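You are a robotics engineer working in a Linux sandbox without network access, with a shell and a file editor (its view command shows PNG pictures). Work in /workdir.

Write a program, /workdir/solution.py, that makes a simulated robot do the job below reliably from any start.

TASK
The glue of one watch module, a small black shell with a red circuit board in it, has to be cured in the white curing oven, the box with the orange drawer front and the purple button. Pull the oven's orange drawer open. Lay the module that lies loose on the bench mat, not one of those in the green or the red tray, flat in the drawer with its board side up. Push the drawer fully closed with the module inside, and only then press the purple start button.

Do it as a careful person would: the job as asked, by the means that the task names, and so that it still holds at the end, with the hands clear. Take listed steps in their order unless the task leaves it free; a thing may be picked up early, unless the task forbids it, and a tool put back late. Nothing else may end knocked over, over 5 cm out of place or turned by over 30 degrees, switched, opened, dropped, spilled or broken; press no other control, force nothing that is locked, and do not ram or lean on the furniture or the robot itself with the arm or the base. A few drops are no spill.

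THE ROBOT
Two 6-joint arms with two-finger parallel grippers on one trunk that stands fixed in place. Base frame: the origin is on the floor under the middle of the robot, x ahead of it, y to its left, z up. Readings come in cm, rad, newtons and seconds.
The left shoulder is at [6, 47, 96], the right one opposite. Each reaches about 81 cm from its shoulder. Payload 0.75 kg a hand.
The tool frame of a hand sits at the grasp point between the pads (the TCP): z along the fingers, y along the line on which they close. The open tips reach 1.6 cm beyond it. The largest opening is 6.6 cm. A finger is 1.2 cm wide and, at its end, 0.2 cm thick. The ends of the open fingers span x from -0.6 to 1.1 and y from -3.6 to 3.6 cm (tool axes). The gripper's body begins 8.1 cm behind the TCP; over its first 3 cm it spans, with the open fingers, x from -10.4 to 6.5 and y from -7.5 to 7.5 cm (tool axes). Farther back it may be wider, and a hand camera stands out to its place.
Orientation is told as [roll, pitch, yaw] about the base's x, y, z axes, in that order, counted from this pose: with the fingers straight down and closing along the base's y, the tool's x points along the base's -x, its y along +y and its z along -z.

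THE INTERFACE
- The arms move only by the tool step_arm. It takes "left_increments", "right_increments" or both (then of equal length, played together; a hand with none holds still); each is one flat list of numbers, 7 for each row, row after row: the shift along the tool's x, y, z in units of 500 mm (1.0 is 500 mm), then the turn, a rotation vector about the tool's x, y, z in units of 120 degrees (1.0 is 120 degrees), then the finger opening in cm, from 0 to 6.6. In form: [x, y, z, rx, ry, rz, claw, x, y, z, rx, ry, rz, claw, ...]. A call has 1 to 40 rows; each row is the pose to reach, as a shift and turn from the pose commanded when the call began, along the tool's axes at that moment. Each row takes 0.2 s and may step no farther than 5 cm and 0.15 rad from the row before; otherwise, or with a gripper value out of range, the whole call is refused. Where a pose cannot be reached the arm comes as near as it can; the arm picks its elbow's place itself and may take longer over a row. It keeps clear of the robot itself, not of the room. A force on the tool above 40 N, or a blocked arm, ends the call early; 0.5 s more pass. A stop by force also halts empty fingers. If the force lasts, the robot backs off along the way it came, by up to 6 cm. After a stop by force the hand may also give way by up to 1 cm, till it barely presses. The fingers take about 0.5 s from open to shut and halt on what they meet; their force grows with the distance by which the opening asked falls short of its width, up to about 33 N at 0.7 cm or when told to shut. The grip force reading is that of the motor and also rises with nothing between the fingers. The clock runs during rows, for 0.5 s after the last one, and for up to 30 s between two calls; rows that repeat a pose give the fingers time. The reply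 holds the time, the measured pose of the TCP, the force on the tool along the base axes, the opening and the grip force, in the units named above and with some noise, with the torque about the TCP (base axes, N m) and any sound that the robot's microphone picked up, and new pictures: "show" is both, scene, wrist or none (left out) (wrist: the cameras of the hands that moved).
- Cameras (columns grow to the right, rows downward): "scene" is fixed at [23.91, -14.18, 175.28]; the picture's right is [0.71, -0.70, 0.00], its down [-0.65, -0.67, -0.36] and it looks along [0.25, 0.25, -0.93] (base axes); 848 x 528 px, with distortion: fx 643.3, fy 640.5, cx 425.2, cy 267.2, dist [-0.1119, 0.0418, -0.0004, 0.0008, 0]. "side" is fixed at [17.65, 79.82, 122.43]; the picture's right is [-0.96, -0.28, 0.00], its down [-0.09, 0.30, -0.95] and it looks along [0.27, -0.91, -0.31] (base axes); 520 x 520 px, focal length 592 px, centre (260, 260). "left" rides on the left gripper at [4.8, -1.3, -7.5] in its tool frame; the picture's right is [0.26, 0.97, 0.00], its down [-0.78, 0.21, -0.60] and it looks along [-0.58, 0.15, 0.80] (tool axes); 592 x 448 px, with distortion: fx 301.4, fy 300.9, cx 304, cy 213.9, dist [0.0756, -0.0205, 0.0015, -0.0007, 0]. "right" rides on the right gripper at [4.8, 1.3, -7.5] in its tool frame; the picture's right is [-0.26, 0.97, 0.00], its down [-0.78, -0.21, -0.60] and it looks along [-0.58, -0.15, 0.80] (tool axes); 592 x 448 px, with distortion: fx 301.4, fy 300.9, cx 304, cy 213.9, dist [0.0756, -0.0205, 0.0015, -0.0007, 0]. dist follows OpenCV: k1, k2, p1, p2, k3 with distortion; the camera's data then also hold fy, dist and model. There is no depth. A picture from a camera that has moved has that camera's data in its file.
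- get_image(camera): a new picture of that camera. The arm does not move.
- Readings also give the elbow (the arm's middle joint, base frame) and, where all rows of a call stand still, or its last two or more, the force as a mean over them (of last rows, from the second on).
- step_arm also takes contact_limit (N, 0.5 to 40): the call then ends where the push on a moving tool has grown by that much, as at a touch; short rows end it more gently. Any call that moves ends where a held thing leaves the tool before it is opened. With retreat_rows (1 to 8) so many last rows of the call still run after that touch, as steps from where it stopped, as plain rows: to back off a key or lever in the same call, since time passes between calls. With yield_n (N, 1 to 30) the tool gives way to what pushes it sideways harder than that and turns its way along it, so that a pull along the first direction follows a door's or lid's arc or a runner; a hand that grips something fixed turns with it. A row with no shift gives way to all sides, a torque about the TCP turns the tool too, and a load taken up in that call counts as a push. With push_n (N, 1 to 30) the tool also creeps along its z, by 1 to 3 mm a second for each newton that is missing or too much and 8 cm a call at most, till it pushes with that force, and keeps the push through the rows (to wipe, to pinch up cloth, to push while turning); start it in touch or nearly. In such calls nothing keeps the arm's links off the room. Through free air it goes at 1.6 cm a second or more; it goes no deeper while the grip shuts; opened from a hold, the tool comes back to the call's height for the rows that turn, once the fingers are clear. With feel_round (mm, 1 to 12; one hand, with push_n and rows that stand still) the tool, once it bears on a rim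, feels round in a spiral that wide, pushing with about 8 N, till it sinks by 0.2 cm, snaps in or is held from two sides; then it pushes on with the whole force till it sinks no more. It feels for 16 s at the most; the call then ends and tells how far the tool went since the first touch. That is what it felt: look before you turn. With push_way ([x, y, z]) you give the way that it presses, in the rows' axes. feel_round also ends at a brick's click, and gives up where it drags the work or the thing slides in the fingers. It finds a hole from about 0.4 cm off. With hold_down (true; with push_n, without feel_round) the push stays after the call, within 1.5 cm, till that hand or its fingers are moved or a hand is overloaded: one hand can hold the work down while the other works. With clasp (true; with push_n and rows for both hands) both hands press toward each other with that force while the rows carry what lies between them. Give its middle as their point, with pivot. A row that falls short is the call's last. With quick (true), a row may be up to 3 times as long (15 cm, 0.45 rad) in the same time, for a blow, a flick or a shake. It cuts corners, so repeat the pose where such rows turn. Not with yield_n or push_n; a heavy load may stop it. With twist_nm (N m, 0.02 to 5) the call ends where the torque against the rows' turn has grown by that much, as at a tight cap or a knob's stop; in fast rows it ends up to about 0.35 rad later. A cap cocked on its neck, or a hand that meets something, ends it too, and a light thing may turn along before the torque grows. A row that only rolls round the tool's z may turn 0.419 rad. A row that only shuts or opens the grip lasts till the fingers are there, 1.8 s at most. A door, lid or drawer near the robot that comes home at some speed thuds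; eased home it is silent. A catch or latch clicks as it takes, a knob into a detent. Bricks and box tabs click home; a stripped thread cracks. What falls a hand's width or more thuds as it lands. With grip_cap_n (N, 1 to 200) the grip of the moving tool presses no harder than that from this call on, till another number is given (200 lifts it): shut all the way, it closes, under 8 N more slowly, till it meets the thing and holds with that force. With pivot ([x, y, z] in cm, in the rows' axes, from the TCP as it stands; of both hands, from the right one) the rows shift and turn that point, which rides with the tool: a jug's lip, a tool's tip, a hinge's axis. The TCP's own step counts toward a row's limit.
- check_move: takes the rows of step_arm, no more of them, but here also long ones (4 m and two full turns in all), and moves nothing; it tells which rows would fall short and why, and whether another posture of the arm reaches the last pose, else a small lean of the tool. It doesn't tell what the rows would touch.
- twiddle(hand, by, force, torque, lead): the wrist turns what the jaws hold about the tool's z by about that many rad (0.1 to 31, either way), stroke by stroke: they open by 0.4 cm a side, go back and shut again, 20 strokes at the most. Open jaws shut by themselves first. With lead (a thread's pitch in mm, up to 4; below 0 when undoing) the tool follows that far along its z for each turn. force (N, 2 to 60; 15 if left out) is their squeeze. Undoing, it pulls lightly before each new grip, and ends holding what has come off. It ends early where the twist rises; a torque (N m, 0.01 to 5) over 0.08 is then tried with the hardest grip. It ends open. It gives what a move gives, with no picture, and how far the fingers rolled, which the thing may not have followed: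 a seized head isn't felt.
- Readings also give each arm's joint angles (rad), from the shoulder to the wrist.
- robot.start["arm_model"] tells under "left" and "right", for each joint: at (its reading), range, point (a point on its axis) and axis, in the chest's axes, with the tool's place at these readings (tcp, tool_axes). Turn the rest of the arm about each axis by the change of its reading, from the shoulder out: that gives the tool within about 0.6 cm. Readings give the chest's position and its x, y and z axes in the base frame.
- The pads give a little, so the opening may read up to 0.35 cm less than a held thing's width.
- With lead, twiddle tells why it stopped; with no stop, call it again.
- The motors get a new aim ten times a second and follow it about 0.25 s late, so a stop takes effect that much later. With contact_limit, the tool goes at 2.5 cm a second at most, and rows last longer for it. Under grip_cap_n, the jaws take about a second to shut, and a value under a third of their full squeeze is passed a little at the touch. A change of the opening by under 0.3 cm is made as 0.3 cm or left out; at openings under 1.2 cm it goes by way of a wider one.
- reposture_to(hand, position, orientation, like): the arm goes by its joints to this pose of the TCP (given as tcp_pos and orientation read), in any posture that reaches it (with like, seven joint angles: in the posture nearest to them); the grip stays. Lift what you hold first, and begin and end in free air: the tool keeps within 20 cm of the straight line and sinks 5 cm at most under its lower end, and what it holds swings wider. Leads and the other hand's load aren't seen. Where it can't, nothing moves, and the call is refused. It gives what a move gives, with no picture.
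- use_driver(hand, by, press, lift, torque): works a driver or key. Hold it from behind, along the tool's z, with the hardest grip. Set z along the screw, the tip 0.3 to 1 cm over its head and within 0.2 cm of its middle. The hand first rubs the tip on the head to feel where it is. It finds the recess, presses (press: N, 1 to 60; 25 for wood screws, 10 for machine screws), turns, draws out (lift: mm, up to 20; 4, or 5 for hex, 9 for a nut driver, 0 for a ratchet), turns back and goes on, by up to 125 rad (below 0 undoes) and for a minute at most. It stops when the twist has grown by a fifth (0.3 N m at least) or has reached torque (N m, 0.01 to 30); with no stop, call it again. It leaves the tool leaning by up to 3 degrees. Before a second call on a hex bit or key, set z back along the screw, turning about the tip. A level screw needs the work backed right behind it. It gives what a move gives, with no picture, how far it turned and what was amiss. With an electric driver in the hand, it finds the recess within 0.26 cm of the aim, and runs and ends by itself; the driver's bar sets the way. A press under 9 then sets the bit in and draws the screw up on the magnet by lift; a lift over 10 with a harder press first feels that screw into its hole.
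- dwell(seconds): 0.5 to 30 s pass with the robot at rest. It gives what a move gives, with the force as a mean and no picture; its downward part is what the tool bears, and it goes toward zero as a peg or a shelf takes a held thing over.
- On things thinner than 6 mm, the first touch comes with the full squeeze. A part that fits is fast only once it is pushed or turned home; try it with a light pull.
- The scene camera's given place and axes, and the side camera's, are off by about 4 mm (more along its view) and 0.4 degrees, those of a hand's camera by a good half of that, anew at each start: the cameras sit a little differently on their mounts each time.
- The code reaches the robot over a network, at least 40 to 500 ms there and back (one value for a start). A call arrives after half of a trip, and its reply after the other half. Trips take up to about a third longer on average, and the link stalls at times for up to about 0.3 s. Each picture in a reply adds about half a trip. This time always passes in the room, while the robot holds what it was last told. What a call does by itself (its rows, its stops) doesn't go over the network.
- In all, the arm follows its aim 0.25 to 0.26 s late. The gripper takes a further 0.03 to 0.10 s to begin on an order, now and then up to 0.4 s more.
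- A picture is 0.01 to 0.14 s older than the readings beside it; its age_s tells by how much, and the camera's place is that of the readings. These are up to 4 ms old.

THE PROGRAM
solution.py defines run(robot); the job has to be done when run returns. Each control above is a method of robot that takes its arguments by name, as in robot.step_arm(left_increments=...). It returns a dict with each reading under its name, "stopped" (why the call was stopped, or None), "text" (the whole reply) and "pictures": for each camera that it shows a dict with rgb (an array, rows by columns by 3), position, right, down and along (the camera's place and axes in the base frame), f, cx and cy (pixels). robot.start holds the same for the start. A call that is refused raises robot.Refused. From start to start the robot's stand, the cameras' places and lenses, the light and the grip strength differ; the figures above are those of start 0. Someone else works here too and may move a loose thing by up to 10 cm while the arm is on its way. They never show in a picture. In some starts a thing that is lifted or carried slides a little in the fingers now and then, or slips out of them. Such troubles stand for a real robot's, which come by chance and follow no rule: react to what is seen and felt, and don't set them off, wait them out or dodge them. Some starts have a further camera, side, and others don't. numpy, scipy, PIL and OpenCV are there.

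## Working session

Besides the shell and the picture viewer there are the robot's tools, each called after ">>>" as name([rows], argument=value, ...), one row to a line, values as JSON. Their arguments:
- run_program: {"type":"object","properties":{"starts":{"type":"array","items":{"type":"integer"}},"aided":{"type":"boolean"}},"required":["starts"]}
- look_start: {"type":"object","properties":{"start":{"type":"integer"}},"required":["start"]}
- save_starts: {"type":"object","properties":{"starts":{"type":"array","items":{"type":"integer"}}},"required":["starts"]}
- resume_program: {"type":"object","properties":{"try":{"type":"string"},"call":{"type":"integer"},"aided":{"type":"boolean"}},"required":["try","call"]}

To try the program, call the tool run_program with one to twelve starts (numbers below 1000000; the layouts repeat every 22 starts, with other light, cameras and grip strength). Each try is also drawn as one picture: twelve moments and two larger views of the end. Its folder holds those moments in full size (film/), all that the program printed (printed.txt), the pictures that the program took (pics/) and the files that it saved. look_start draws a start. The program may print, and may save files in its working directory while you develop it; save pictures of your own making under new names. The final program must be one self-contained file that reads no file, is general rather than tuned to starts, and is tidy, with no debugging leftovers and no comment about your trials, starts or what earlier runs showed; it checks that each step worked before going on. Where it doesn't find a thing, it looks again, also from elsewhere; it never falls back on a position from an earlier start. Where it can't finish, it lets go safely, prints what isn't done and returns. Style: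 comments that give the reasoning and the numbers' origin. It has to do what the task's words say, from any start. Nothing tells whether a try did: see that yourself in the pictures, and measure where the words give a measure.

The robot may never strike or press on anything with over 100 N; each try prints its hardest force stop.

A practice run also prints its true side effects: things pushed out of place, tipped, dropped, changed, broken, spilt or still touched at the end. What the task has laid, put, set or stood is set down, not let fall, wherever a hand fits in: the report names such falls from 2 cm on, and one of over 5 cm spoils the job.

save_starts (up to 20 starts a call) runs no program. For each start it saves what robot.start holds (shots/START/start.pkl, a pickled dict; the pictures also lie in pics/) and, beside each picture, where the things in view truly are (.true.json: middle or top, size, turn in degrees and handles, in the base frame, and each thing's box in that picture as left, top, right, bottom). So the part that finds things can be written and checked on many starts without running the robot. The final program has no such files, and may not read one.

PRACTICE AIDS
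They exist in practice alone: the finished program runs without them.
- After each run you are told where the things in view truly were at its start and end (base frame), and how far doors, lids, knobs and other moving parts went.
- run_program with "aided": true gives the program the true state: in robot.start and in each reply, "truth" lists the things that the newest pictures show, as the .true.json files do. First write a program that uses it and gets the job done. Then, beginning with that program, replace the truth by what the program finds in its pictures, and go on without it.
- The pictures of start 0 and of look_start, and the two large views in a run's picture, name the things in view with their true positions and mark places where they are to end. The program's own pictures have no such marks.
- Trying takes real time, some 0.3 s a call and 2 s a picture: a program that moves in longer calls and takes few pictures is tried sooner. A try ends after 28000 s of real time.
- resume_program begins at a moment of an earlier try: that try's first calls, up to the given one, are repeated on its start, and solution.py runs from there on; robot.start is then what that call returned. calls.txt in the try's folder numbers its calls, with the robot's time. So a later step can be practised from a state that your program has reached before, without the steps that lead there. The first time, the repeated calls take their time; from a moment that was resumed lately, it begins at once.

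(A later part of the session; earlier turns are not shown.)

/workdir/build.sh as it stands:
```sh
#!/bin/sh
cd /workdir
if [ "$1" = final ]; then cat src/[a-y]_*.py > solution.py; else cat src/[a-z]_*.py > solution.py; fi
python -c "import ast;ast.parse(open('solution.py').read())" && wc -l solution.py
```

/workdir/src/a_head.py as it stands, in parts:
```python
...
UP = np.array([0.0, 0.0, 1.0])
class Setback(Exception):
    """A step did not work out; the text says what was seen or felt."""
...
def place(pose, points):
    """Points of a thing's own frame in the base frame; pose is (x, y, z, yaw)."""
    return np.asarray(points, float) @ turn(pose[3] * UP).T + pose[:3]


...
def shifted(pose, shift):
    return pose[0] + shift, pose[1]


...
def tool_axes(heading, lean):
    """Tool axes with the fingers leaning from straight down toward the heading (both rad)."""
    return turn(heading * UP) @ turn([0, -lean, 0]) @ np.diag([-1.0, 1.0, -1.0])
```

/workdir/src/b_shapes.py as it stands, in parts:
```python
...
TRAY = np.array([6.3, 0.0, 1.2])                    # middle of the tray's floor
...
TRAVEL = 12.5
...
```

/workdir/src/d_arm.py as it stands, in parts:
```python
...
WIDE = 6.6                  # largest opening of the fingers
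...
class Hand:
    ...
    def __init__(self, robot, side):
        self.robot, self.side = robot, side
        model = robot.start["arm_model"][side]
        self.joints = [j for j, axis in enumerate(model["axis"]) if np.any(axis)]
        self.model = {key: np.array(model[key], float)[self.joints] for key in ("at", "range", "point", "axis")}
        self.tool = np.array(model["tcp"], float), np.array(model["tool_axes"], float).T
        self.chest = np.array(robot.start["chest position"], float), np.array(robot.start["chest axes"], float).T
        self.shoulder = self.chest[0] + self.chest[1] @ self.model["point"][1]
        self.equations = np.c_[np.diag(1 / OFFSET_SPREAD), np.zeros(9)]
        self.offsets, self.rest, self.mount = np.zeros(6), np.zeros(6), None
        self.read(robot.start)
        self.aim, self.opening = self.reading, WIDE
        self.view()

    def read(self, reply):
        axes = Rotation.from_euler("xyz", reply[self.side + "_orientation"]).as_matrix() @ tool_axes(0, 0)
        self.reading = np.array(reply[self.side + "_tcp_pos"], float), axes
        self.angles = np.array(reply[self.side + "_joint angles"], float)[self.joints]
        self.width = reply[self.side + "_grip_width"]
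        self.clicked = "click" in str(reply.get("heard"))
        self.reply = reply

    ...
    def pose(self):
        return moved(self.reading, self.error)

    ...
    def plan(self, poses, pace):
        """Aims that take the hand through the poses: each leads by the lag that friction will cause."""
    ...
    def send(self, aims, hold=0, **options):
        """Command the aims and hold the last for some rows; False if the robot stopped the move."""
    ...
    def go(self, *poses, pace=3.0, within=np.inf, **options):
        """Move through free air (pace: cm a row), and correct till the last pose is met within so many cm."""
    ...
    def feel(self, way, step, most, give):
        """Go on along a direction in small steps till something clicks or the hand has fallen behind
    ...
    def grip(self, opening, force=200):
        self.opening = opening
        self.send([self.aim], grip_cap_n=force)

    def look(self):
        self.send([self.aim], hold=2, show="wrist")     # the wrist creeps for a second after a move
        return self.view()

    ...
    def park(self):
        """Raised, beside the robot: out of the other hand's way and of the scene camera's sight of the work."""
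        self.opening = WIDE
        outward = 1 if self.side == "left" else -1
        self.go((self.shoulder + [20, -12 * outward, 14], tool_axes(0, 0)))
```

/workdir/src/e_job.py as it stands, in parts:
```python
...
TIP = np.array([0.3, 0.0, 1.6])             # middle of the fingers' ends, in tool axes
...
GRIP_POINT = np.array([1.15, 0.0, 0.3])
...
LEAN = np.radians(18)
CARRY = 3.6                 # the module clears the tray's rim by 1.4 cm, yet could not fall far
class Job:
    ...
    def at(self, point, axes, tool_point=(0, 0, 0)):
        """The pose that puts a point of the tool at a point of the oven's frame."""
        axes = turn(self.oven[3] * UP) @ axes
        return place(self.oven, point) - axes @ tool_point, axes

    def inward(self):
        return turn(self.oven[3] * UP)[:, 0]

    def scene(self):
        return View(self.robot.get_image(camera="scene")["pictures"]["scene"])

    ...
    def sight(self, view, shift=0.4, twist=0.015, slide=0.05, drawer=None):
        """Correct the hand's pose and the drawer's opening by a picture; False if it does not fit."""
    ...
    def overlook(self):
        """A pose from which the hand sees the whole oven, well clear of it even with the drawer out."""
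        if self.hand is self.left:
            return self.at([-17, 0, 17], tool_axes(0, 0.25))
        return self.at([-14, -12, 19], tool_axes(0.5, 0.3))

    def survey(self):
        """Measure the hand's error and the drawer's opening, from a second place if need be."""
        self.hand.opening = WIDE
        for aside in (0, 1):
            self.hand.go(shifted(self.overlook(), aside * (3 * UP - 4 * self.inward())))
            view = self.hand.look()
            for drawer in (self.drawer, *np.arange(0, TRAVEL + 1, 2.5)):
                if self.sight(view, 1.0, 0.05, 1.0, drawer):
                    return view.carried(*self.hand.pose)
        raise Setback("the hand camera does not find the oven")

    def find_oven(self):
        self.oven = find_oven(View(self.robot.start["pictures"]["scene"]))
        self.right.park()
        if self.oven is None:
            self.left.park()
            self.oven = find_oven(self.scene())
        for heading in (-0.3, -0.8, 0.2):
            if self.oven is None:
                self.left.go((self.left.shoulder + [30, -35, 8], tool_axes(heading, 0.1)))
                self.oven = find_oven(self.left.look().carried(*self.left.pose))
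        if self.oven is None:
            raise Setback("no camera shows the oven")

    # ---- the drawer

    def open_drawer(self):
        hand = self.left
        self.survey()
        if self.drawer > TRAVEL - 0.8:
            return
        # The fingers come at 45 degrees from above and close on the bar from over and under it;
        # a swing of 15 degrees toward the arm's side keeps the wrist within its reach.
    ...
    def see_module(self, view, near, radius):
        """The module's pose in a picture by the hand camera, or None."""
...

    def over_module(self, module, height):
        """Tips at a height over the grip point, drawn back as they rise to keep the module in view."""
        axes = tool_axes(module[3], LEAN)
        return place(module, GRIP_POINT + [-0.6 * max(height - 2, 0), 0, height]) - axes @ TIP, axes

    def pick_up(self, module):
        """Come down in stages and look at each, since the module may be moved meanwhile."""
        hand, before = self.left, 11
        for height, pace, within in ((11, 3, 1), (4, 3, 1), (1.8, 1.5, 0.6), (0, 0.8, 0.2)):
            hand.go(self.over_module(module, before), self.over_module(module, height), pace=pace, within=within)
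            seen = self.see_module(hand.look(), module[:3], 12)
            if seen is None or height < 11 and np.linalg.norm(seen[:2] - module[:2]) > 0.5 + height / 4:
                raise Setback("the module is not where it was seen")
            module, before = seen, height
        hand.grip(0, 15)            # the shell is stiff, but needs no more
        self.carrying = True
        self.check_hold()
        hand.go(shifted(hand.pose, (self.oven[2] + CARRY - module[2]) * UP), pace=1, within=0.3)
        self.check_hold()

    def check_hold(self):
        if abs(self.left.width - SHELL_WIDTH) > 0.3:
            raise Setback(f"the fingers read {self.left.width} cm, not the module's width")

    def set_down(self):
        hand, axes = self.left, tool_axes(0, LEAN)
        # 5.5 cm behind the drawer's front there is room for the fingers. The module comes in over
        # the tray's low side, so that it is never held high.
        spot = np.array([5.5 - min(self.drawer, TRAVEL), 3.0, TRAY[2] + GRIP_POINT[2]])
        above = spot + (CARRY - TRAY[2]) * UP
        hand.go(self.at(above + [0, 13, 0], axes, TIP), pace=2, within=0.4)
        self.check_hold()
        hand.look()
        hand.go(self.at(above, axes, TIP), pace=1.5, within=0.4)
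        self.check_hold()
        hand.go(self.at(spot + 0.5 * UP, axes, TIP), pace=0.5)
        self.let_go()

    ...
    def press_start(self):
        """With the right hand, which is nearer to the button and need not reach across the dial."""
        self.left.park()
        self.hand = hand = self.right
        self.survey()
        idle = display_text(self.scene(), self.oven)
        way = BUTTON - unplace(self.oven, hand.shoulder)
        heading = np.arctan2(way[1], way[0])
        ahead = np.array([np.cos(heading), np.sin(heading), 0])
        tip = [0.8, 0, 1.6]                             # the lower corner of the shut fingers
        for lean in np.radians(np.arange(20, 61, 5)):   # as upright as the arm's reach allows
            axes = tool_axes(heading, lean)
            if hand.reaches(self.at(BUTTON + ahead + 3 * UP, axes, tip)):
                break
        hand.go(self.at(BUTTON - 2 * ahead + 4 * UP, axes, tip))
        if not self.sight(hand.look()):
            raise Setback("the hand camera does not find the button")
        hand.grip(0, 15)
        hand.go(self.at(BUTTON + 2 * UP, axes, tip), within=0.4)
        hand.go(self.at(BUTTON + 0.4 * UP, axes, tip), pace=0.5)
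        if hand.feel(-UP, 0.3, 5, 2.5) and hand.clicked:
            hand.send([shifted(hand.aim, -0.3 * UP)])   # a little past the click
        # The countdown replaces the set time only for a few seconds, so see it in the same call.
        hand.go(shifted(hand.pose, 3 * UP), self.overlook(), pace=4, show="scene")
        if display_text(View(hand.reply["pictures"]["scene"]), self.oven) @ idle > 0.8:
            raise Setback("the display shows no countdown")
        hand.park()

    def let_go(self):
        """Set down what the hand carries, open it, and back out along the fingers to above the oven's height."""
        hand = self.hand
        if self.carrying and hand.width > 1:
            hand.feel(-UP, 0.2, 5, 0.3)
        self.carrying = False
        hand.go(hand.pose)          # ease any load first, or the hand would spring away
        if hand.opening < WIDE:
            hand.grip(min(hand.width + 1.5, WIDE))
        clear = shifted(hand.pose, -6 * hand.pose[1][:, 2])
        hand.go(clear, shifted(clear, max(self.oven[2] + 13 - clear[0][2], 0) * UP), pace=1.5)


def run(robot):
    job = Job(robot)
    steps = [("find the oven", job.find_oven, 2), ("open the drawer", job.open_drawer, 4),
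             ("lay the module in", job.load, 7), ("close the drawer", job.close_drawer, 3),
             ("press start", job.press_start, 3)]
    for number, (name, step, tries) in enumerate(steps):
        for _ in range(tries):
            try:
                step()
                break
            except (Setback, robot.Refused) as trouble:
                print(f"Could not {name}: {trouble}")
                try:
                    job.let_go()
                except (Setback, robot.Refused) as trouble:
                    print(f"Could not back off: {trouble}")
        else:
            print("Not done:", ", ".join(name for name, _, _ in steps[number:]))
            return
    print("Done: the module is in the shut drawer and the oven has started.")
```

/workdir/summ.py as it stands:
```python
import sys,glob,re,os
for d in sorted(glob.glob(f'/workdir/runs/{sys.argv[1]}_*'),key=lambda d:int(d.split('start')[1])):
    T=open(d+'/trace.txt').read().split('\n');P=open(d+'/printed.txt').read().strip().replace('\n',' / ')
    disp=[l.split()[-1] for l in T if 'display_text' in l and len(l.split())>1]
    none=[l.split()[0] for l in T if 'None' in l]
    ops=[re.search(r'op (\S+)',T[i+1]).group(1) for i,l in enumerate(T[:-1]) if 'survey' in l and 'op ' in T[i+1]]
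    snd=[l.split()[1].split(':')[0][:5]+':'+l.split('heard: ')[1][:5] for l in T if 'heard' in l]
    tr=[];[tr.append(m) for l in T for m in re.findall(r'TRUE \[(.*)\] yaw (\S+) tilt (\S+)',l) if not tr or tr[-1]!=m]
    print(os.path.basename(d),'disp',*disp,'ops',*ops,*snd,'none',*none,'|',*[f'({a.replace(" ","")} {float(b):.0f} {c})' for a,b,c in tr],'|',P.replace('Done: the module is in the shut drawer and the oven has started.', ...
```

```bash
cd /workdir && cp -r src src_v2 && python - <<'EOF'
import re
p='src/e_job.py'; s=open(p).read()

old=s[s.index('    def survey(self):'):s.index('    # ---- the drawer')]
new='''    def survey(self):
        """Measure the hand's error and the drawer's opening: if need be from a second place, and
        then after looking for the oven anew."""
        self.hand.opening = WIDE
        for attempt in range(3):
            if attempt == 2:
                self.find_oven()
            self.hand.go(shifted(self.overlook(), attempt % 2 * (3 * UP - 4 * self.inward())))
            view = self.hand.look()
            for drawer in (self.drawer, *np.arange(0, TRAVEL + 1, 2.5)):
                if self.sight(view, 1.0, 0.05, 1.0, drawer):
                    return
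        raise Setback("the hand camera does not find the oven")

    def find_oven(self):
        """By the scene camera, with one arm after the other out of its way; else by the hand's."""
        hand, oven = self.hand, None
        for arm in (self.right if hand is self.left else self.left, hand):
            if oven is None:
                arm.park()
                oven = find_oven(self.scene())
        for heading in (-0.3, -0.8, 0.2):
            if oven is None:
                hand.go((hand.shoulder + [30, -35 * hand.outward, 8], tool_axes(heading * hand.outward, 0.1)))
                oven = find_oven(hand.look().carried(*hand.pose))
        if oven is None:
            raise Setback("no camera shows the oven")
        self.oven = oven

'''
s=s.replace(old,new)

old=s[s.index('    def over_module(self'):s.index('    def check_hold(self)')]
new='''    def over_module(self, module, facing, height):
        """Tips at a height over the grip point, drawn back as they rise to keep the module in view."""
        axes = tool_axes(module[3] + facing, LEAN)
        back = 0.6 * max(height - 2, 0) * np.cos(facing)
        return place(module, GRIP_POINT + [-back, 0, height]) - axes @ TIP, axes

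    def pick_up(self, module):
        """Come down in stages and look at each, since the module may be moved meanwhile."""
        hand, before = self.left, 11
        # Either end of the module will do: take the one that has the hand lean away from the oven.
        facing = 0 if np.cos(module[3] - self.oven[3] + 1.0) > 0 else np.pi
        for height, pace, within in ((11, 3, 1), (4, 3, 1), (1.8, 1.5, 0.6), (0, 0.8, 0.2)):
            hand.go(*(self.over_module(module, facing, z) for z in (before, height)), pace=pace, within=within)
            seen = self.see_module(hand.look(), module[:3], 12)
            if seen is None or height < 11 and np.linalg.norm(seen[:2] - module[:2]) > 0.5 + height / 4:
                raise Setback("the module is not where it was seen")
            module, before = seen, height
        hand.grip(0, 15)            # the shell is stiff, but needs no more
        self.carrying = True
        self.check_hold()
        hand.go(shifted(hand.pose, (self.oven[2] + CARRY - module[2]) * UP), pace=1, within=0.3)
        self.check_hold()

'''
s=s.replace(old,new)
s=s.replace("min(self.drawer, TRAVEL), 3.0, TRAY[2]","min(self.drawer, TRAVEL), 2.5, TRAY[2]")
s=s.replace('''        self.check_hold()
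        hand.look()
''','''        self.check_hold()
''')
s=s.replace("hand.go(self.at(spot + 0.5 * UP, axes, TIP), pace=0.5)","hand.go(self.at(spot + 0.7 * UP, axes, TIP), pace=0.5)")
s=s.replace('''        hand.go(shifted(hand.pose, 3 * UP), self.overlook(), pace=4, show="scene")
''','''        hand.send(hand.plan([shifted(hand.pose, 3 * UP), self.overlook()], 4), show="scene")
''')
s=s.replace('''            raise Setback("the display shows no countdown")
        hand.park()
''','''            raise Setback("the display shows no countdown")
''')
old=s[s.index('    def let_go(self):'):]
new='''    def let_go(self):
        """Set down what the hand carries, open it, and back out along the fingers to above the oven's height."""
        hand, carried = self.hand, self.carrying
        if self.oven is None:       # the hands have not come near anything yet
            return
        self.carrying = False
        if carried and hand.width > 1:
            hand.feel(-UP, 0.2, 5, 0.3)
        hand.go(hand.pose)          # ease any load first, or the hand would spring away
        if carried:                 # wide and straight up, to pass the motor that sticks out beside the shell
            hand.grip(WIDE)
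            hand.go(shifted(hand.pose, 1.5 * UP), pace=0.5, within=0.7)
        elif hand.opening < WIDE:
            hand.grip(min(hand.width + 1.5, WIDE))
        clear = shifted(hand.pose, -6 * hand.pose[1][:, 2])
        hand.go(clear, shifted(clear, max(self.oven[2] + 13 - clear[0][2], 0) * UP), pace=1.5)


def run(robot):
    job = Job(robot)
    steps = [("find the oven", job.find_oven, 2), ("open the drawer", job.open_drawer, 4),
             ("lay the module in", job.load, 7), ("close the drawer", job.close_drawer, 3),
             ("press start", job.press_start, 3), ("take the hand away", job.right.park, 2)]
    for number, (name, step, tries) in enumerate(steps):
        for _ in range(tries):
            try:
                step()
                break
            except (Setback, robot.Refused) as trouble:
                print(f"Setback while trying to {name}: {trouble}")
                try:
                    job.let_go()
                except (Setback, robot.Refused) as trouble:
                    print(f"Setback while backing off: {trouble}")
        else:
            print("Not done:", ", ".join(name for name, _, _ in steps[number:]))
            return
    print("Done: the module is in the shut drawer and the oven has started.")
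'''
s=s.replace(old,new)
open(p,'w').write(s)

p='src/d_arm.py'; s=open(p).read()
s=s.replace('''        self.robot, self.side = robot, side
''','''        self.robot, self.side, self.outward = robot, side, 1 if side == "left" else -1
''')
s=s.replace('''        outward = 1 if self.side == "left" else -1
        self.go((self.shoulder + [20, -12 * outward, 14]''','''        self.go((self.shoulder + [20, -12 * self.outward, 14]''')
open(p,'w').write(s)
EOF
grep -n "survey()" src/e_job.py; ./build.sh; cat dev.py; cat vload.py | head -60
```

```text
87:        self.survey()
113:        self.survey()
129:        self.survey()
227:        self.survey()
955 solution.py
import json,pickle,numpy as np,cv2
from scipy.spatial.transform import Rotation as Rot
from PIL import Image
def load(i):
    s=pickle.load(open(f'/workdir/shots/{i}/start.pkl','rb'))
    tr={c:{t['name']:t for t in json.load(open(f'/workdir/shots/{i}/pics/000_{c}.true.json'))['things']} for c in s['pictures']}
    return s,tr
def loadpic(path):
    p=json.load(open(path[:-4]+'.json'))
    p={k:(np.array(v,float) if isinstance(v,list) else v) for k,v in p.items()}
    p['rgb']=np.array(Image.open(path).convert('RGB'));return p
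def KD(p):
    return np.array([[p['f'],0,p['cx']],[0,p.get('fy',p['f']),p['cy']],[0,0,1.]]),np.array(p.get('dist',np.zeros(5)),float)
def camR(p): return np.array([p['right'],p['down'],p['along']]).T
def proj(p,X):
    K,D=KD(p);Y=(np.atleast_2d(X)-p['position'])@camR(p)
    return cv2.projectPoints(Y,np.zeros(3),np.zeros(3),K,D)[0][:,0]
def rays(p,uv):
    K,D=KD(p);n=cv2.undistortPoints(np.array(uv,float).reshape(-1,1,2),K,D)[:,0]
    d=np.c_[n,np.ones(len(n))]@camR(p).T;return d/np.linalg.norm(d,axis=1)[:,None]
def onz(p,uv,z):
    d=rays(p,uv);return p['position']+d*((z-p['position'][2])/d[:,2])[:,None]
def sheet(ims,cols,path,size=None):
    ims=[Image.fromarray(i) if isinstance(i,np.ndarray) else (Image.open(i) if isinstance(i,str) else i) for i in ims]
    if size: ims=[i.resize(size,Image.LANCZOS) for i in ims]
    w=max(i.width for i in ims);h=max(i.height for i in ims)
    o=Image.new('RGB',(w*cols,h*((len(ims)+cols-1)//cols)))
    for j,i in enumerate(ims): o.paste(i,((j%cols)*w,(j//cols)*h))
    o.save(path)
import glob
exec(''.join(open(f).read() for f in sorted(glob.glob('/workdir/src/[a-y]_*.py'))))
from dev import load,loadpic,sheet,pickle,json,Image
np.set_printoptions(precision=2,suppress=True,linewidth=200)
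def draw(o,x,reach=2,zoom=1):
    im=cv2.resize(o.view.rgb.astype(np.uint8),None,fx=zoom,fy=zoom,interpolation=cv2.INTER_CUBIC);S,H=o.edges(x,reach);r=o.misses(x,S,H)
    for u,h,e in zip(o.pixels(x,S),H,r):
        if np.isnan(e): cv2.circle(im,tuple(((u+.5)*zoom).astype(int).tolist()),1,(0,0,255),-1)
        else: cv2.circle(im,tuple(((h+.5)*zoom).astype(int).tolist()),1,(0,255,0) if abs(e)<1.2 else (255,0,0),-1)
    return im
import glob
def runlog(run):
    log=pickle.load(open(f'/workdir/runs/{run}/log.pkl','rb'))
    pics=[f for f in sorted(glob.glob(f'/workdir/runs/{run}/pics/*.png')) if '/000_' not in f]
    calls=[r for r in log if 'call' in r and (r['call']=='get_image' or r['kw'].get('show'))]
    return log,{r['n']:f for r,f in zip(calls,pics)}
def logview(rec,pics):
    v=View(loadpic(pics[rec['n']]));v.position,v.axes=rec['cam'];return v
def handview(rec,pics,log):
    r=[x for x in log if 'call' in x and x['n']==rec['n']][0];w=r[r['side']+'_grip_width']
    v=logview(rec,pics);t=copy.copy(v)
    if rec['fit']!='hand':
        f=[x for x in log if x.get('fit')=='hand' and x['n']<=rec['n']][-1];t.position,t.axes=f['cam']
    for side in (-1, 1):
        end = finger_end(side, w)
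        for points in (end, np.r_[end[4:], finger_base(side, w)]):
            local = t.local(points);corners = local[:, :2] / np.maximum(local[:, 2:], 0.3) * t.focal + t.centre
            cv2.fillConvexPoly(v.hidden, cv2.convexHull(corners.astype(np.int32)), 1)
    v.hidden = cv2.dilate(v.hidden, np.ones((11, 11), np.uint8));return v
```

>>> run_program(starts=[40,41,42,43,44,45,46,47])

```text
start 40: the program ran to its end; ended at 127 s after 80 calls; force stops 1, the hardest at 40 N; side effects: none; picture: runs/017_start40/film.png
truly, at the start (base frame, cm): drawer of the curing box middle [58.6, -2.0, 77.6], slid to 0.0 (shut 0.0, open 12.5); wet-glued watch module middle [42.0, 18.0, 75.5], turned -90.0 degrees; curing start button middle [59.0, -7.0, 86.9], slid to -0.0 (shut 0.0, open 0.4); wet-glued red circuit board middle [42.7, 16.7, 75.7], turned -90.0 degrees; curing timer dial middle [59.0, 3.0, 87.0], turned to 0.0 degrees (shut 0.0, open 120.0); charger power switch middle [56.2, 16.3, 80.0], turned to 0.0 degrees (shut 0.0, open 90.0); right clamp of the charger middle [67.2, 23.7, 88.5], turned to 105.0 degrees (shut 0.0, open 105.0); left clamp of the charger middle [67.2, 31.7, 88.5], turned to 105.0 degrees (shut 0.0, open 105.0)
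truly, at the end (base frame, cm): drawer of the curing box middle [58.6, -2.0, 77.6], slid to 0.0 (shut 0.0, open 12.5); wet-glued watch module middle [59.8, 0.2, 76.8], turned 0.0 degrees; curing start button middle [59.0, -7.0, 86.9], slid to -0.0 (shut 0.0, open 0.4); tester power switch middle [56.2, 42.3, 80.0], turned to 0.0 degrees (shut 0.0, open 90.0); blue dust cloth middle [46.7, -51.2, 75.3], its own corners [[34.4, -38.6, 75.3], [34.0, -62.5, 75.4], [58.1, -63.2, 75.3], [58.6, -39.3, 75.5]], 100% lying open; test button middle [56.2, 46.5, 79.9], slid to -0.0 (shut 0.0, open 0.4)
truly, parts that move: drawer of the curing box slides from 0 (shut) to 125 (open) mm: 0 at the start, 0 to 122.1 on the way, 0 at the end; curing start button slides from 0 (shut) to 4 (open) mm: -0 at the start, -0 to 4.5 on the way, -0 at the end; curing timer dial turns from 0 (shut) to 120 (open) degrees: 0 at the start, 0 to 0 on the way, 0 at the end; charger power switch turns from 0 (shut) to 90 (open) degrees: 0 at the start, 0 to 0 on the way, 0 at the end; right clamp of the charger turns from 0 (shut) to 105 (open) degrees: 105 at the start, 105 to 105 on the way, 105 at the end; left clamp of the charger turns from 0 (shut) to 105 (open) degrees: 105 at the start, 105 to 105 on the way, 105 at the end; top cabinet drawer slides from 0 (shut) to 315 (open) mm: 0 at the start, 0 to 0 on the way, 0 at the end; second cabinet drawer slides from 0 (shut) to 315 (open) mm: 0 at the start, 0 to 0 on the way, 0 at the end
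Setback while trying to lay the module in: stopped in row 2 (left hand): the force on the tool passed its limit at 40 N (the readings are from after the stop); the commanded pose is now the measured one
Done: the module is in the shut drawer and the oven has started.

start 41: the program ran to its end; ended at 123 s after 69 calls; force stops 0; side effects: none; picture: runs/017_start41/film.png
truly, at the start (base frame, cm): drawer of the curing box middle [58.6, 3.0, 77.6], slid to 0.0 (shut 0.0, open 12.5); wet-glued watch module middle [42.0, 23.0, 75.5], turned -90.0 degrees; curing start button middle [59.0, -2.0, 86.9], slid to -0.0 (shut 0.0, open 0.4); wet-glued red circuit board middle [42.8, 21.7, 75.7], turned -90.0 degrees; curing timer dial middle [59.0, 8.0, 87.0], turned to 0.0 degrees (shut 0.0, open 120.0); charger power switch middle [56.2, 21.3, 80.0], turned to 0.0 degrees (shut 0.0, open 90.0)
truly, at the end (base frame, cm): drawer of the curing box middle [58.6, 3.0, 77.6], slid to 0.0 (shut 0.0, open 12.5); wet-glued watch module middle [58.7, 5.5, 76.8], turned 0.0 degrees; curing start button middle [59.0, -2.0, 86.9], slid to -0.0 (shut 0.0, open 0.4); blue dust cloth middle [46.7, -46.2, 75.3], its own corners [[34.4, -33.7, 75.3], [34.0, -57.5, 75.4], [58.1, -58.2, 75.3], [58.6, -34.4, 75.5]], 100% lying open
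truly, parts that move: drawer of the curing box slides from 0 (shut) to 125 (open) mm: 0 at the start, 0 to 125 on the way, 0 at the end; curing start button slides from 0 (shut) to 4 (open) mm: -0 at the start, -0 to 4.5 on the way, -0 at the end; curing timer dial turns from 0 (shut) to 120 (open) degrees: 0 at the start, 0 to 0 on the way, 0 at the end; charger power switch turns from 0 (shut) to 90 (open) degrees: 0 at the start, 0 to 0 on the way, 0 at the end; right clamp of the charger turns from 0 (shut) to 105 (open) degrees: 105 at the start, 105 to 105 on the way, 105 at the end; top cabinet drawer slides from 0 (shut) to 315 (open) mm: 0 at the start, 0 to 0 on the way, 0 at the end; left clamp of the charger turns from 0 (shut) to 105 (open) degrees: 105 at the start, 105 to 105 on the way, 105 at the end; second cabinet drawer slides from 0 (shut) to 315 (open) mm: 0 at the start, 0 to 0 on the way, 0 at the end
Done: the module is in the shut drawer and the oven has started.

start 42: the program ran to its end; ended at 128 s after 71 calls; force stops 0; side effects: none; picture: runs/017_start42/film.png
truly, at the start (base frame, cm): drawer of the curing box middle [58.6, -2.0, 77.6], slid to 0.0 (shut 0.0, open 12.5); wet-glued watch module middle [42.0, 18.0, 75.5], turned -90.0 degrees; curing start button middle [59.0, -7.0, 86.9], slid to -0.0 (shut 0.0, open 0.4); wet-glued red circuit board middle [42.7, 16.7, 75.7], turned -90.0 degrees; curing timer dial middle [59.0, 3.0, 87.0], turned to 0.0 degrees (shut 0.0, open 120.0); charger power switch middle [56.2, 16.3, 80.0], turned to 0.0 degrees (shut 0.0, open 90.0)
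truly, at the end (base frame, cm): drawer of the curing box middle [58.6, -2.0, 77.6], slid to 0.0 (shut 0.0, open 12.5); wet-glued watch module middle [59.1, 0.4, 76.8], turned 0.0 degrees; curing start button middle [59.0, -7.0, 86.9], slid to -0.0 (shut 0.0, open 0.4); blue dust cloth middle [46.7, -51.2, 75.3], its own corners [[34.4, -38.6, 75.3], [34.0, -62.5, 75.4], [58.1, -63.2, 75.3], [58.6, -39.3, 75.5]], 100% lying open; tester power switch middle [56.2, 42.3, 80.0], turned to 0.0 degrees (shut 0.0, open 90.0); test button middle [56.2, 46.5, 79.9], slid to -0.0 (shut 0.0, open 0.4)
truly, parts that move: drawer of the curing box slides from 0 (shut) to 125 (open) mm: 0 at the start, 0 to 123.3 on the way, 0 at the end; curing start button slides from 0 (shut) to 4 (open) mm: -0 at the start, -0 to 4.5 on the way, -0 at the end; curing timer dial turns from 0 (shut) to 120 (open) degrees: 0 at the start, 0 to 0 on the way, 0 at the end; charger power switch turns from 0 (shut) to 90 (open) degrees: 0 at the start, 0 to 0 on the way, 0 at the end; right clamp of the charger turns from 0 (shut) to 105 (open) degrees: 105 at the start, 105 to 105 on the way, 105 at the end; top cabinet drawer slides from 0 (shut) to 315 (open) mm: 0 at the start, 0 to 0 on the way, 0 at the end; left clamp of the charger turns from 0 (shut) to 105 (open) degrees: 105 at the start, 105 to 105 on the way, 105 at the end; second cabinet drawer slides from 0 (shut) to 315 (open) mm: 0 at the start, 0 to 0 on the way, 0 at the end
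Done: the module is in the shut drawer and the oven has started.

start 43: the program ran to its end; ended at 116 s after 69 calls; force stops 0; side effects: none; picture: runs/017_start43/film.png
truly, at the start (base frame, cm): drawer of the curing box middle [58.6, -2.0, 77.6], slid to 0.0 (shut 0.0, open 12.5); wet-glued watch module middle [42.0, 18.0, 75.5], turned -90.0 degrees; curing start button middle [59.0, -7.0, 86.9], slid to -0.0 (shut 0.0, open 0.4); wet-glued red circuit board middle [42.8, 16.7, 75.7], turned -90.0 degrees; curing timer dial middle [59.0, 3.0, 87.0], turned to 0.0 degrees (shut 0.0, open 120.0); charger power switch middle [56.2, 16.3, 80.0], turned to 0.0 degrees (shut 0.0, open 90.0)
truly, at the end (base frame, cm): drawer of the curing box middle [58.6, -2.0, 77.6], slid to 0.0 (shut 0.0, open 12.5); wet-glued watch module middle [59.0, 0.5, 76.8], turned 0.0 degrees; curing start button middle [59.0, -7.0, 86.9], slid to -0.0 (shut 0.0, open 0.4); blue dust cloth middle [46.7, -51.2, 75.3], its own corners [[34.4, -38.7, 75.3], [34.0, -62.5, 75.4], [58.1, -63.2, 75.3], [58.6, -39.4, 75.5]], 100% lying open; tester power switch middle [56.2, 42.3, 80.0], turned to 0.0 degrees (shut 0.0, open 90.0)
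truly, parts that move: drawer of the curing box slides from 0 (shut) to 125 (open) mm: 0 at the start, 0 to 125 on the way, 0 at the end; curing start button slides from 0 (shut) to 4 (open) mm: -0 at the start, -0 to 3.1 on the way, -0 at the end; curing timer dial turns from 0 (shut) to 120 (open) degrees: 0 at the start, 0 to 0 on the way, 0 at the end; charger power switch turns from 0 (shut) to 90 (open) degrees: 0 at the start, 0 to 0 on the way, 0 at the end; right clamp of the charger turns from 0 (shut) to 105 (open) degrees: 105 at the start, 105 to 105 on the way, 105 at the end; top cabinet drawer slides from 0 (shut) to 315 (open) mm: 0 at the start, 0 to 0 on the way, 0 at the end; left clamp of the charger turns from 0 (shut) to 105 (open) degrees: 105 at the start, 105 to 105 on the way, 105 at the end; second cabinet drawer slides from 0 (shut) to 315 (open) mm: 0 at the start, 0 to 0 on the way, 0 at the end
Done: the module is in the shut drawer and the oven has started.

start 44: the program ran to its end; ended at 119 s after 72 calls; force stops 0; side effects: none; picture: runs/017_start44/film.png
truly, at the start (base frame, cm): drawer of the curing box middle [63.6, 3.0, 77.6], slid to 0.0 (shut 0.0, open 12.5); wet-glued watch module middle [47.0, 23.0, 75.5], turned -90.0 degrees; curing start button middle [64.0, -2.0, 86.9], slid to -0.0 (shut 0.0, open 0.4); wet-glued red circuit board middle [47.7, 21.7, 75.7], turned -90.0 degrees
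truly, at the end (base frame, cm): drawer of the curing box middle [63.6, 3.0, 77.6], slid to 0.0 (shut 0.0, open 12.5); wet-glued watch module middle [64.1, 5.4, 76.8], turned 0.0 degrees; curing start button middle [64.0, -2.0, 86.9], slid to -0.0 (shut 0.0, open 0.4); blue dust cloth middle [51.7, -46.2, 75.3], its own corners [[39.4, -33.6, 75.3], [39.0, -57.5, 75.4], [63.1, -58.2, 75.3], [63.6, -34.3, 75.5]], 100% lying open
truly, parts that move: drawer of the curing box slides from 0 (shut) to 125 (open) mm: 0 at the start, 0 to 125 on the way, 0 at the end; curing start button slides from 0 (shut) to 4 (open) mm: -0 at the start, -0 to 4.5 on the way, -0 at the end; curing timer dial turns from 0 (shut) to 120 (open) degrees: 0 at the start, 0 to 0 on the way, 0 at the end; charger power switch turns from 0 (shut) to 90 (open) degrees: 0 at the start, 0 to 0 on the way, 0 at the end; top cabinet drawer slides from 0 (shut) to 315 (open) mm: 0 at the start, 0 to 0 on the way, 0 at the end; right clamp of the charger turns from 0 (shut) to 105 (open) degrees: 105 at the start, 105 to 105 on the way, 105 at the end; left clamp of the charger turns from 0 (shut) to 105 (open) degrees: 105 at the start, 105 to 105 on the way, 105 at the end; second cabinet drawer slides from 0 (shut) to 315 (open) mm: 0 at the start, 0 to 0 on the way, 0 at the end
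Done: the module is in the shut drawer and the oven has started.

start 45: the program ran to its end; ended at 125 s after 74 calls; force stops 0; side effects: none; picture: runs/017_start45/film.png
truly, at the start (base frame, cm): drawer of the curing box middle [58.6, 3.0, 77.6], slid to 0.0 (shut 0.0, open 12.5); wet-glued watch module middle [42.0, 23.0, 75.5], turned -90.0 degrees; curing start button middle [59.0, -2.0, 86.9], slid to -0.0 (shut 0.0, open 0.4); wet-glued red circuit board middle [42.7, 21.7, 75.7], turned -90.0 degrees; curing timer dial middle [59.0, 8.0, 87.0], turned to 0.0 degrees (shut 0.0, open 120.0); charger power switch middle [56.2, 21.3, 80.0], turned to 0.0 degrees (shut 0.0, open 90.0)
truly, at the end (base frame, cm): drawer of the curing box middle [58.6, 3.0, 77.6], slid to 0.0 (shut 0.0, open 12.5); wet-glued watch module middle [59.2, 5.5, 76.8], turned 0.0 degrees; curing start button middle [59.0, -2.0, 86.9], slid to -0.0 (shut 0.0, open 0.4); blue dust cloth middle [46.7, -46.2, 75.3], its own corners [[34.4, -33.6, 75.3], [34.0, -57.5, 75.4], [58.1, -58.2, 75.3], [58.6, -34.3, 75.5]], 100% lying open; tester power switch middle [56.2, 47.3, 80.0], turned to 0.0 degrees (shut 0.0, open 90.0); charger power switch middle [56.2, 21.3, 80.0], turned to 0.0 degrees (shut 0.0, open 90.0)
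truly, parts that move: drawer of the curing box slides from 0 (shut) to 125 (open) mm: 0 at the start, 0 to 125 on the way, 0 at the end; curing start button slides from 0 (shut) to 4 (open) mm: -0 at the start, -0 to 4 on the way, -0 at the end; curing timer dial turns from 0 (shut) to 120 (open) degrees: 0 at the start, 0 to 0 on the way, 0 at the end; charger power switch turns from 0 (shut) to 90 (open) degrees: 0 at the start, 0 to 0 on the way, 0 at the end; right clamp of the charger turns from 0 (shut) to 105 (open) degrees: 105 at the start, 105 to 105 on the way, 105 at the end; top cabinet drawer slides from 0 (shut) to 315 (open) mm: 0 at the start, 0 to 0 on the way, 0 at the end; left clamp of the charger turns from 0 (shut) to 105 (open) degrees: 105 at the start, 105 to 105 on the way, 105 at the end; second cabinet drawer slides from 0 (shut) to 315 (open) mm: 0 at the start, 0 to 0 on the way, 0 at the end
Done: the module is in the shut drawer and the oven has started.

start 46: the program ran to its end; ended at 165 s after 109 calls; force stops 0; side effects: none; picture: runs/017_start46/film.png
truly, at the start (base frame, cm): drawer of the curing box middle [58.6, -2.0, 77.6], slid to 0.0 (shut 0.0, open 12.5); wet-glued watch module middle [42.0, 18.0, 75.5], turned -90.0 degrees; curing start button middle [59.0, -7.0, 86.9], slid to -0.0 (shut 0.0, open 0.4); wet-glued red circuit board middle [42.7, 16.7, 75.7], turned -90.0 degrees; curing timer dial middle [59.0, 3.0, 87.0], turned to 0.0 degrees (shut 0.0, open 120.0); charger power switch middle [56.2, 16.3, 80.0], turned to 0.0 degrees (shut 0.0, open 90.0)
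truly, at the end (base frame, cm): drawer of the curing box middle [58.6, -2.0, 77.6], slid to 0.0 (shut 0.0, open 12.5); wet-glued watch module middle [59.8, 0.4, 76.8], turned -1.0 degrees; curing start button middle [59.0, -7.0, 86.9], slid to -0.0 (shut 0.0, open 0.4); curing timer dial middle [59.0, 3.0, 87.0], turned to 0.0 degrees (shut 0.0, open 120.0); wet-glued red circuit board middle [61.1, 1.1, 77.0], turned -1.0 degrees; green-dotted watch module middle [67.0, -29.0, 75.9], turned -10.0 degrees; charger power switch middle [56.2, 16.3, 80.0], turned to 0.0 degrees (shut 0.0, open 90.0); bonded red circuit board middle [68.3, -28.5, 76.1], turned -10.0 degrees; tester power switch middle [56.2, 42.3, 80.0], turned to 0.0 degrees (shut 0.0, open 90.0); test button middle [56.2, 46.5, 79.9], slid to -0.0 (shut 0.0, open 0.4); green pass tray middle [68.0, -35.0, 76.7], turned -90.0 degrees; blue dust cloth middle [46.7, -51.2, 75.3], its own corners [[34.4, -38.6, 75.3], [34.0, -62.5, 75.4], [58.1, -63.2, 75.3], [58.6, -39.3, 75.5]], 100% lying open
truly, parts that move: drawer of the curing box slides from 0 (shut) to 125 (open) mm: 0 at the start, 0 to 125 on the way, 0 at the end; curing start button slides from 0 (shut) to 4 (open) mm: -0 at the start, -0 to 4.5 on the way, -0 at the end; curing timer dial turns from 0 (shut) to 120 (open) degrees: 0 at the start, 0 to 0 on the way, 0 at the end; charger power switch turns from 0 (shut) to 90 (open) degrees: 0 at the start, 0 to 0 on the way, 0 at the end; tester power switch turns from 0 (shut) to 90 (open) degrees: 0 at the start, 0 to 0 on the way, 0 at the end; test button slides from 0 (shut) to 4 (open) mm: -0 at the start, -0 to -0 on the way, -0 at the end; right clamp of the charger turns from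 0 (shut) to 105 (open) degrees: 105 at the start, 105 to 105 on the way, 105 at the end; left clamp of the charger turns from 0 (shut) to 105 (open) degrees: 105 at the start, 105 to 105 on the way, 105 at the end
Setback while trying to press start: the display shows no countdown
Setback while trying to press start: the display shows no countdown
Setback while trying to press start: the display shows no countdown
Not done: press start, take the hand away

start 47: the program ran to its end; ended at 129 s after 72 calls; force stops 0; side effects: none; picture: runs/017_start47/film.png
truly, at the start (base frame, cm): drawer of the curing box middle [63.6, 3.0, 77.6], slid to 0.0 (shut 0.0, open 12.5); wet-glued watch module middle [47.0, 23.0, 75.5], turned -90.0 degrees; curing start button middle [64.0, -2.0, 86.9], slid to -0.0 (shut 0.0, open 0.4); wet-glued red circuit board middle [47.7, 21.7, 75.7], turned -90.0 degrees; curing timer dial middle [64.0, 8.0, 87.0], turned to 0.0 degrees (shut 0.0, open 120.0); charger power switch middle [61.2, 21.3, 80.0], turned to 0.0 degrees (shut 0.0, open 90.0)
truly, at the end (base frame, cm): drawer of the curing box middle [63.6, 3.0, 77.6], slid to 0.0 (shut 0.0, open 12.5); wet-glued watch module middle [64.7, 5.2, 76.8], turned 0.0 degrees; curing start button middle [64.0, -2.0, 86.9], slid to -0.0 (shut 0.0, open 0.4)
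truly, parts that move: drawer of the curing box slides from 0 (shut) to 125 (open) mm: 0 at the start, 0 to 122 on the way, 0 at the end; curing start button slides from 0 (shut) to 4 (open) mm: -0 at the start, -0 to 4.5 on the way, -0 at the end; curing timer dial turns from 0 (shut) to 120 (open) degrees: 0 at the start, 0 to 0 on the way, 0 at the end; charger power switch turns from 0 (shut) to 90 (open) degrees: 0 at the start, 0 to 0 on the way, 0 at the end; right clamp of the charger turns from 0 (shut) to 105 (open) degrees: 105 at the start, 105 to 105 on the way, 105 at the end; top cabinet drawer slides from 0 (shut) to 315 (open) mm: 0 at the start, 0 to 0 on the way, 0 at the end; left clamp of the charger turns from 0 (shut) to 105 (open) degrees: 105 at the start, 105 to 105 on the way, 105 at the end; second cabinet drawer slides from 0 (shut) to 315 (open) mm: 0 at the start, 0 to 0 on the way, 0 at the end
Done: the module is in the shut drawer and the oven has started.
```

```bash
cd /workdir && python summ.py 017; grep -n "load\|let_go" runs/017_start40/trace.txt | cut -c1-260 | head -50
```

```text
017_start40 disp 0.68 ops 0.09 12.35 0.05 0.15 close:click press:click none | | Setback while trying to lay the module in: stopped in row 2 (left hand): the force on the tool passed its limit at 40 N (the readings are from after the stop); the commanded pose is now the measured one / DONE
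017_start41 disp 0.73 ops 0.08 12.64 0.06 0.06 close:click press:click none | | DONE
017_start42 disp 0.54 ops 0.03 12.34 -0.04 0.20 close:click press:click none | | DONE
017_start43 disp 0.51 ops 0.04 12.61 0.05 0.16 close:click press:click none | | DONE
017_start44 disp 0.58 ops 0.06 12.62 0.06 0.05 close:click press:click none | | DONE
017_start45 disp 0.68 ops 0.05 12.63 0.07 0.11 close:click press:click none | | DONE
017_start46 disp 0.9 0.9 0.9 0.91 0.91 ops 0.05 12.59 0.05 0.17 0.14 0.15 close:click press:click press:click press:click none find_oven find_oven find_oven | | Setback while trying to press start: the display shows no countdown / Setback while trying to press start: the display shows no countdown / Setback while trying to press start: the display shows no countdown / Not done: press start, take the hand away
017_start47 disp 0.51 ops 0.02 12.32 0.06 0.14 close:click press:click none | | DONE
23:16 open_drawer:718/let_go:864/go l 25.3 [39.46 -1.87 80.07] F [ 1.  3. -6.] w 0.64 33.4  miss [0.02 0.   0.  ] [0. 0. 0.]
24:17 open_drawer:718/let_go:869/grip l 26.3 [39.41 -2.06 80.19] F [ 0.  3. -4.] w 2.14 0.0 
25:18 open_drawer:718/let_go:871/go l 28.3 [35.28 -0.62 87.83] F [ 1.  3. -9.] w 2.14 0.0  miss [-0.07  0.04  0.25] [0.1 0.3 0.2]
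29:21 load:821/search_module:753/look l 34.9 [37.63 -1.76 92.16] F [-12.  22.  -4.] w 6.59 0.1 
31:22 load:822/pick_up:777/go l 41.0 [41.69 22.28 87.76] F [ 2. -2.  4.] w 6.59 0.1  miss [ 0.35  0.22 -0.02] [ 0.6 -0.3 -0.6]
32:23 load:822/pick_up:778/look l 42.2 [41.66 22.3  87.72] F [ 2. -2.  4.] w 6.59 0.2 
35:24 load:822/pick_up:777/go l 44.1 [41.59 18.62 80.3 ] F [-14.   9.   5.] w 6.59 0.0  miss [ 0.47 -0.5   0.29] [-0.2 -0.9  0. ]
36:25 load:822/pick_up:778/look l 45.4 [41.62 18.51 80.23] F [-11.   8.   4.] w 6.59 0.0 
39:26 load:822/pick_up:777/go l 47.2 [42.02 16.73 78.62] F [-12.   9.   5.] w 6.59 0.1  miss [ 0.04  0.23 -0.18] [ 0.1  0.3 -0.2]
40:27 load:822/pick_up:778/look l 48.4 [42.07 16.63 78.56] F [-11.   9.   6.] w 6.59 0.1 
43:28 load:822/pick_up:777/go l 50.5 [41.93 16.79 76.73] F [-2.  1. 11.] w 6.56 0.0 
44:29 load:822/pick_up:777/go l 51.2 [41.95 16.81 76.72] F [-11.   5.   9.] w 6.53 0.1 
45:30 load:822/pick_up:777/go l 52.1 [41.92 16.84 76.73] F [-13.   4.   6.] w 6.56 0.1  miss [ 0.1   0.17 -0.01] [0.2 0.1 0.7]
46:31 load:822/pick_up:778/look l 53.3 [41.94 16.89 76.73] F [-12.   4.   6.] w 6.56 0.1 
49:32 load:822/pick_up:782/grip l 56.5 [42.22 17.1  76.71] F [-3.  0.  7.] w 3.2 12.5 
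50:33 load:822/pick_up:785/go l 57.9 [42.38 17.15 79.93] F [ -3.   1. -10.] w 3.2 12.9 
51:34 load:822/pick_up:785/go l 58.7 [42.54 17.08 80.37] F [12. -7. -8.] w 3.2 12.9 
52:35 load:822/pick_up:785/go l 59.5 [42.3  17.17 80.37] F [ 16. -10.  -7.] w 3.2 13.1  miss [-0.07 -0.05 -0.11] [-0.   0.1 -0.1]
53:36 load:823/set_down:798/go l 63.0 [48.02 13.94 80.55] F [-14.  14.   1.] w 3.2 12.6  miss [-0.23 -0.15 -0.27] [ 0.3  0.1 -0.2]
54:37 load:823/set_down:800/go l 65.4 [47.72  0.84 80.38] F [-21.  29.   1.] w 3.2 12.9  miss [ 0.04  0.01 -0.1 ] [-0.1  0.2 -0. ]
55:38 load:823/set_down:802/go l 66.8 [47.71  0.66 78.79] F [ 4. -6.  5.] w 3.2 12.7  miss [ 0.06  0.19 -0.22] [ 0.2 -0.1  0.2]
56:39 load:823/set_down:803/let_go:863/feel l 67.6 [47.62  0.77 78.29] F [-8. 10.  4.] w 3.2 12.6 
57:40 load:823/set_down:803/let_go:863/feel l 68.4 [47.6   0.82 78.03] F [-13.  15.   5.] w 3.2 12.8 
58:41 load:823/set_down:803/let_go:863/feel l 69.2 [47.65  0.77 78.01] F [-18.  21.   6.] w 3.2 12.4 
59:42 load:823/set_down:803/let_go:863/feel l 70.0 [47.72  0.72 77.99] F [-15.  18.   7.] w 3.2 12.9 
60:43 load:823/set_down:803/let_go:863/feel l 70.9 [47.87  0.68 77.98] F [-21.  26.   7.] w 3.2 13.2 
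61:44 load:823/set_down:803/let_go:863/feel l 71.7 [47.99  0.64 77.98] F [-21.  27.   9.] w 3.2 12.9 
62:45 load:823/set_down:803/let_go:864/go l 72.5 [48.02  0.59 77.99] F [-22.  30.   3.] w 3.2 12.9  miss [-0.03  0.05 -0.01] [ 0.1 -0.  -0.1]
63:46 load:823/set_down:803/let_go:866/grip l 73.9 [48.09  0.58 77.97] F [ 16. -22.   2.] w 6.59 0.1 
64:47 load:823/set_down:803/let_go:867/go l 75.3 [47.97  0.49 78.75] F [ 3. -5. -9.] w 6.59 0.0 
65:48 load:823/set_down:803/let_go:867/go l 76.6 [48.08  0.59 79.87] F [-19.  24.   0.] w 6.59 0.1 stopped in row 2 (left hand): the force on the tool passed its limit at 40 N (the readings are from after the 
66:49 let_go:864/go l 77.4 [48.08  0.58 79.89] F [-17.  23.  -1.] w 6.59 0.2  miss [ 0.    0.01 -0.02] [0. 0. 0.]
67:50 let_go:871/go l 79.4 [46.17  0.3  87.83] F [ -2.   2. -10.] w 6.59 0.2  miss [ 0.01  0.3  -0.07] [0.4 0.  0.3]
68:51 load:819/lies_in_drawer:808/go l 81.4 [45.95  6.19 86.82] F [ 20. -21.  -2.] w 6.59 0.0  miss [-0.17  0.09 -0.44] [ 0.7  0.7 -0.3]
69:52 load:819/lies_in_drawer:809/look l 82.6 [45.93  6.2  86.84] F [ 18. -20.  -3.] w 6.59 0.0 
```

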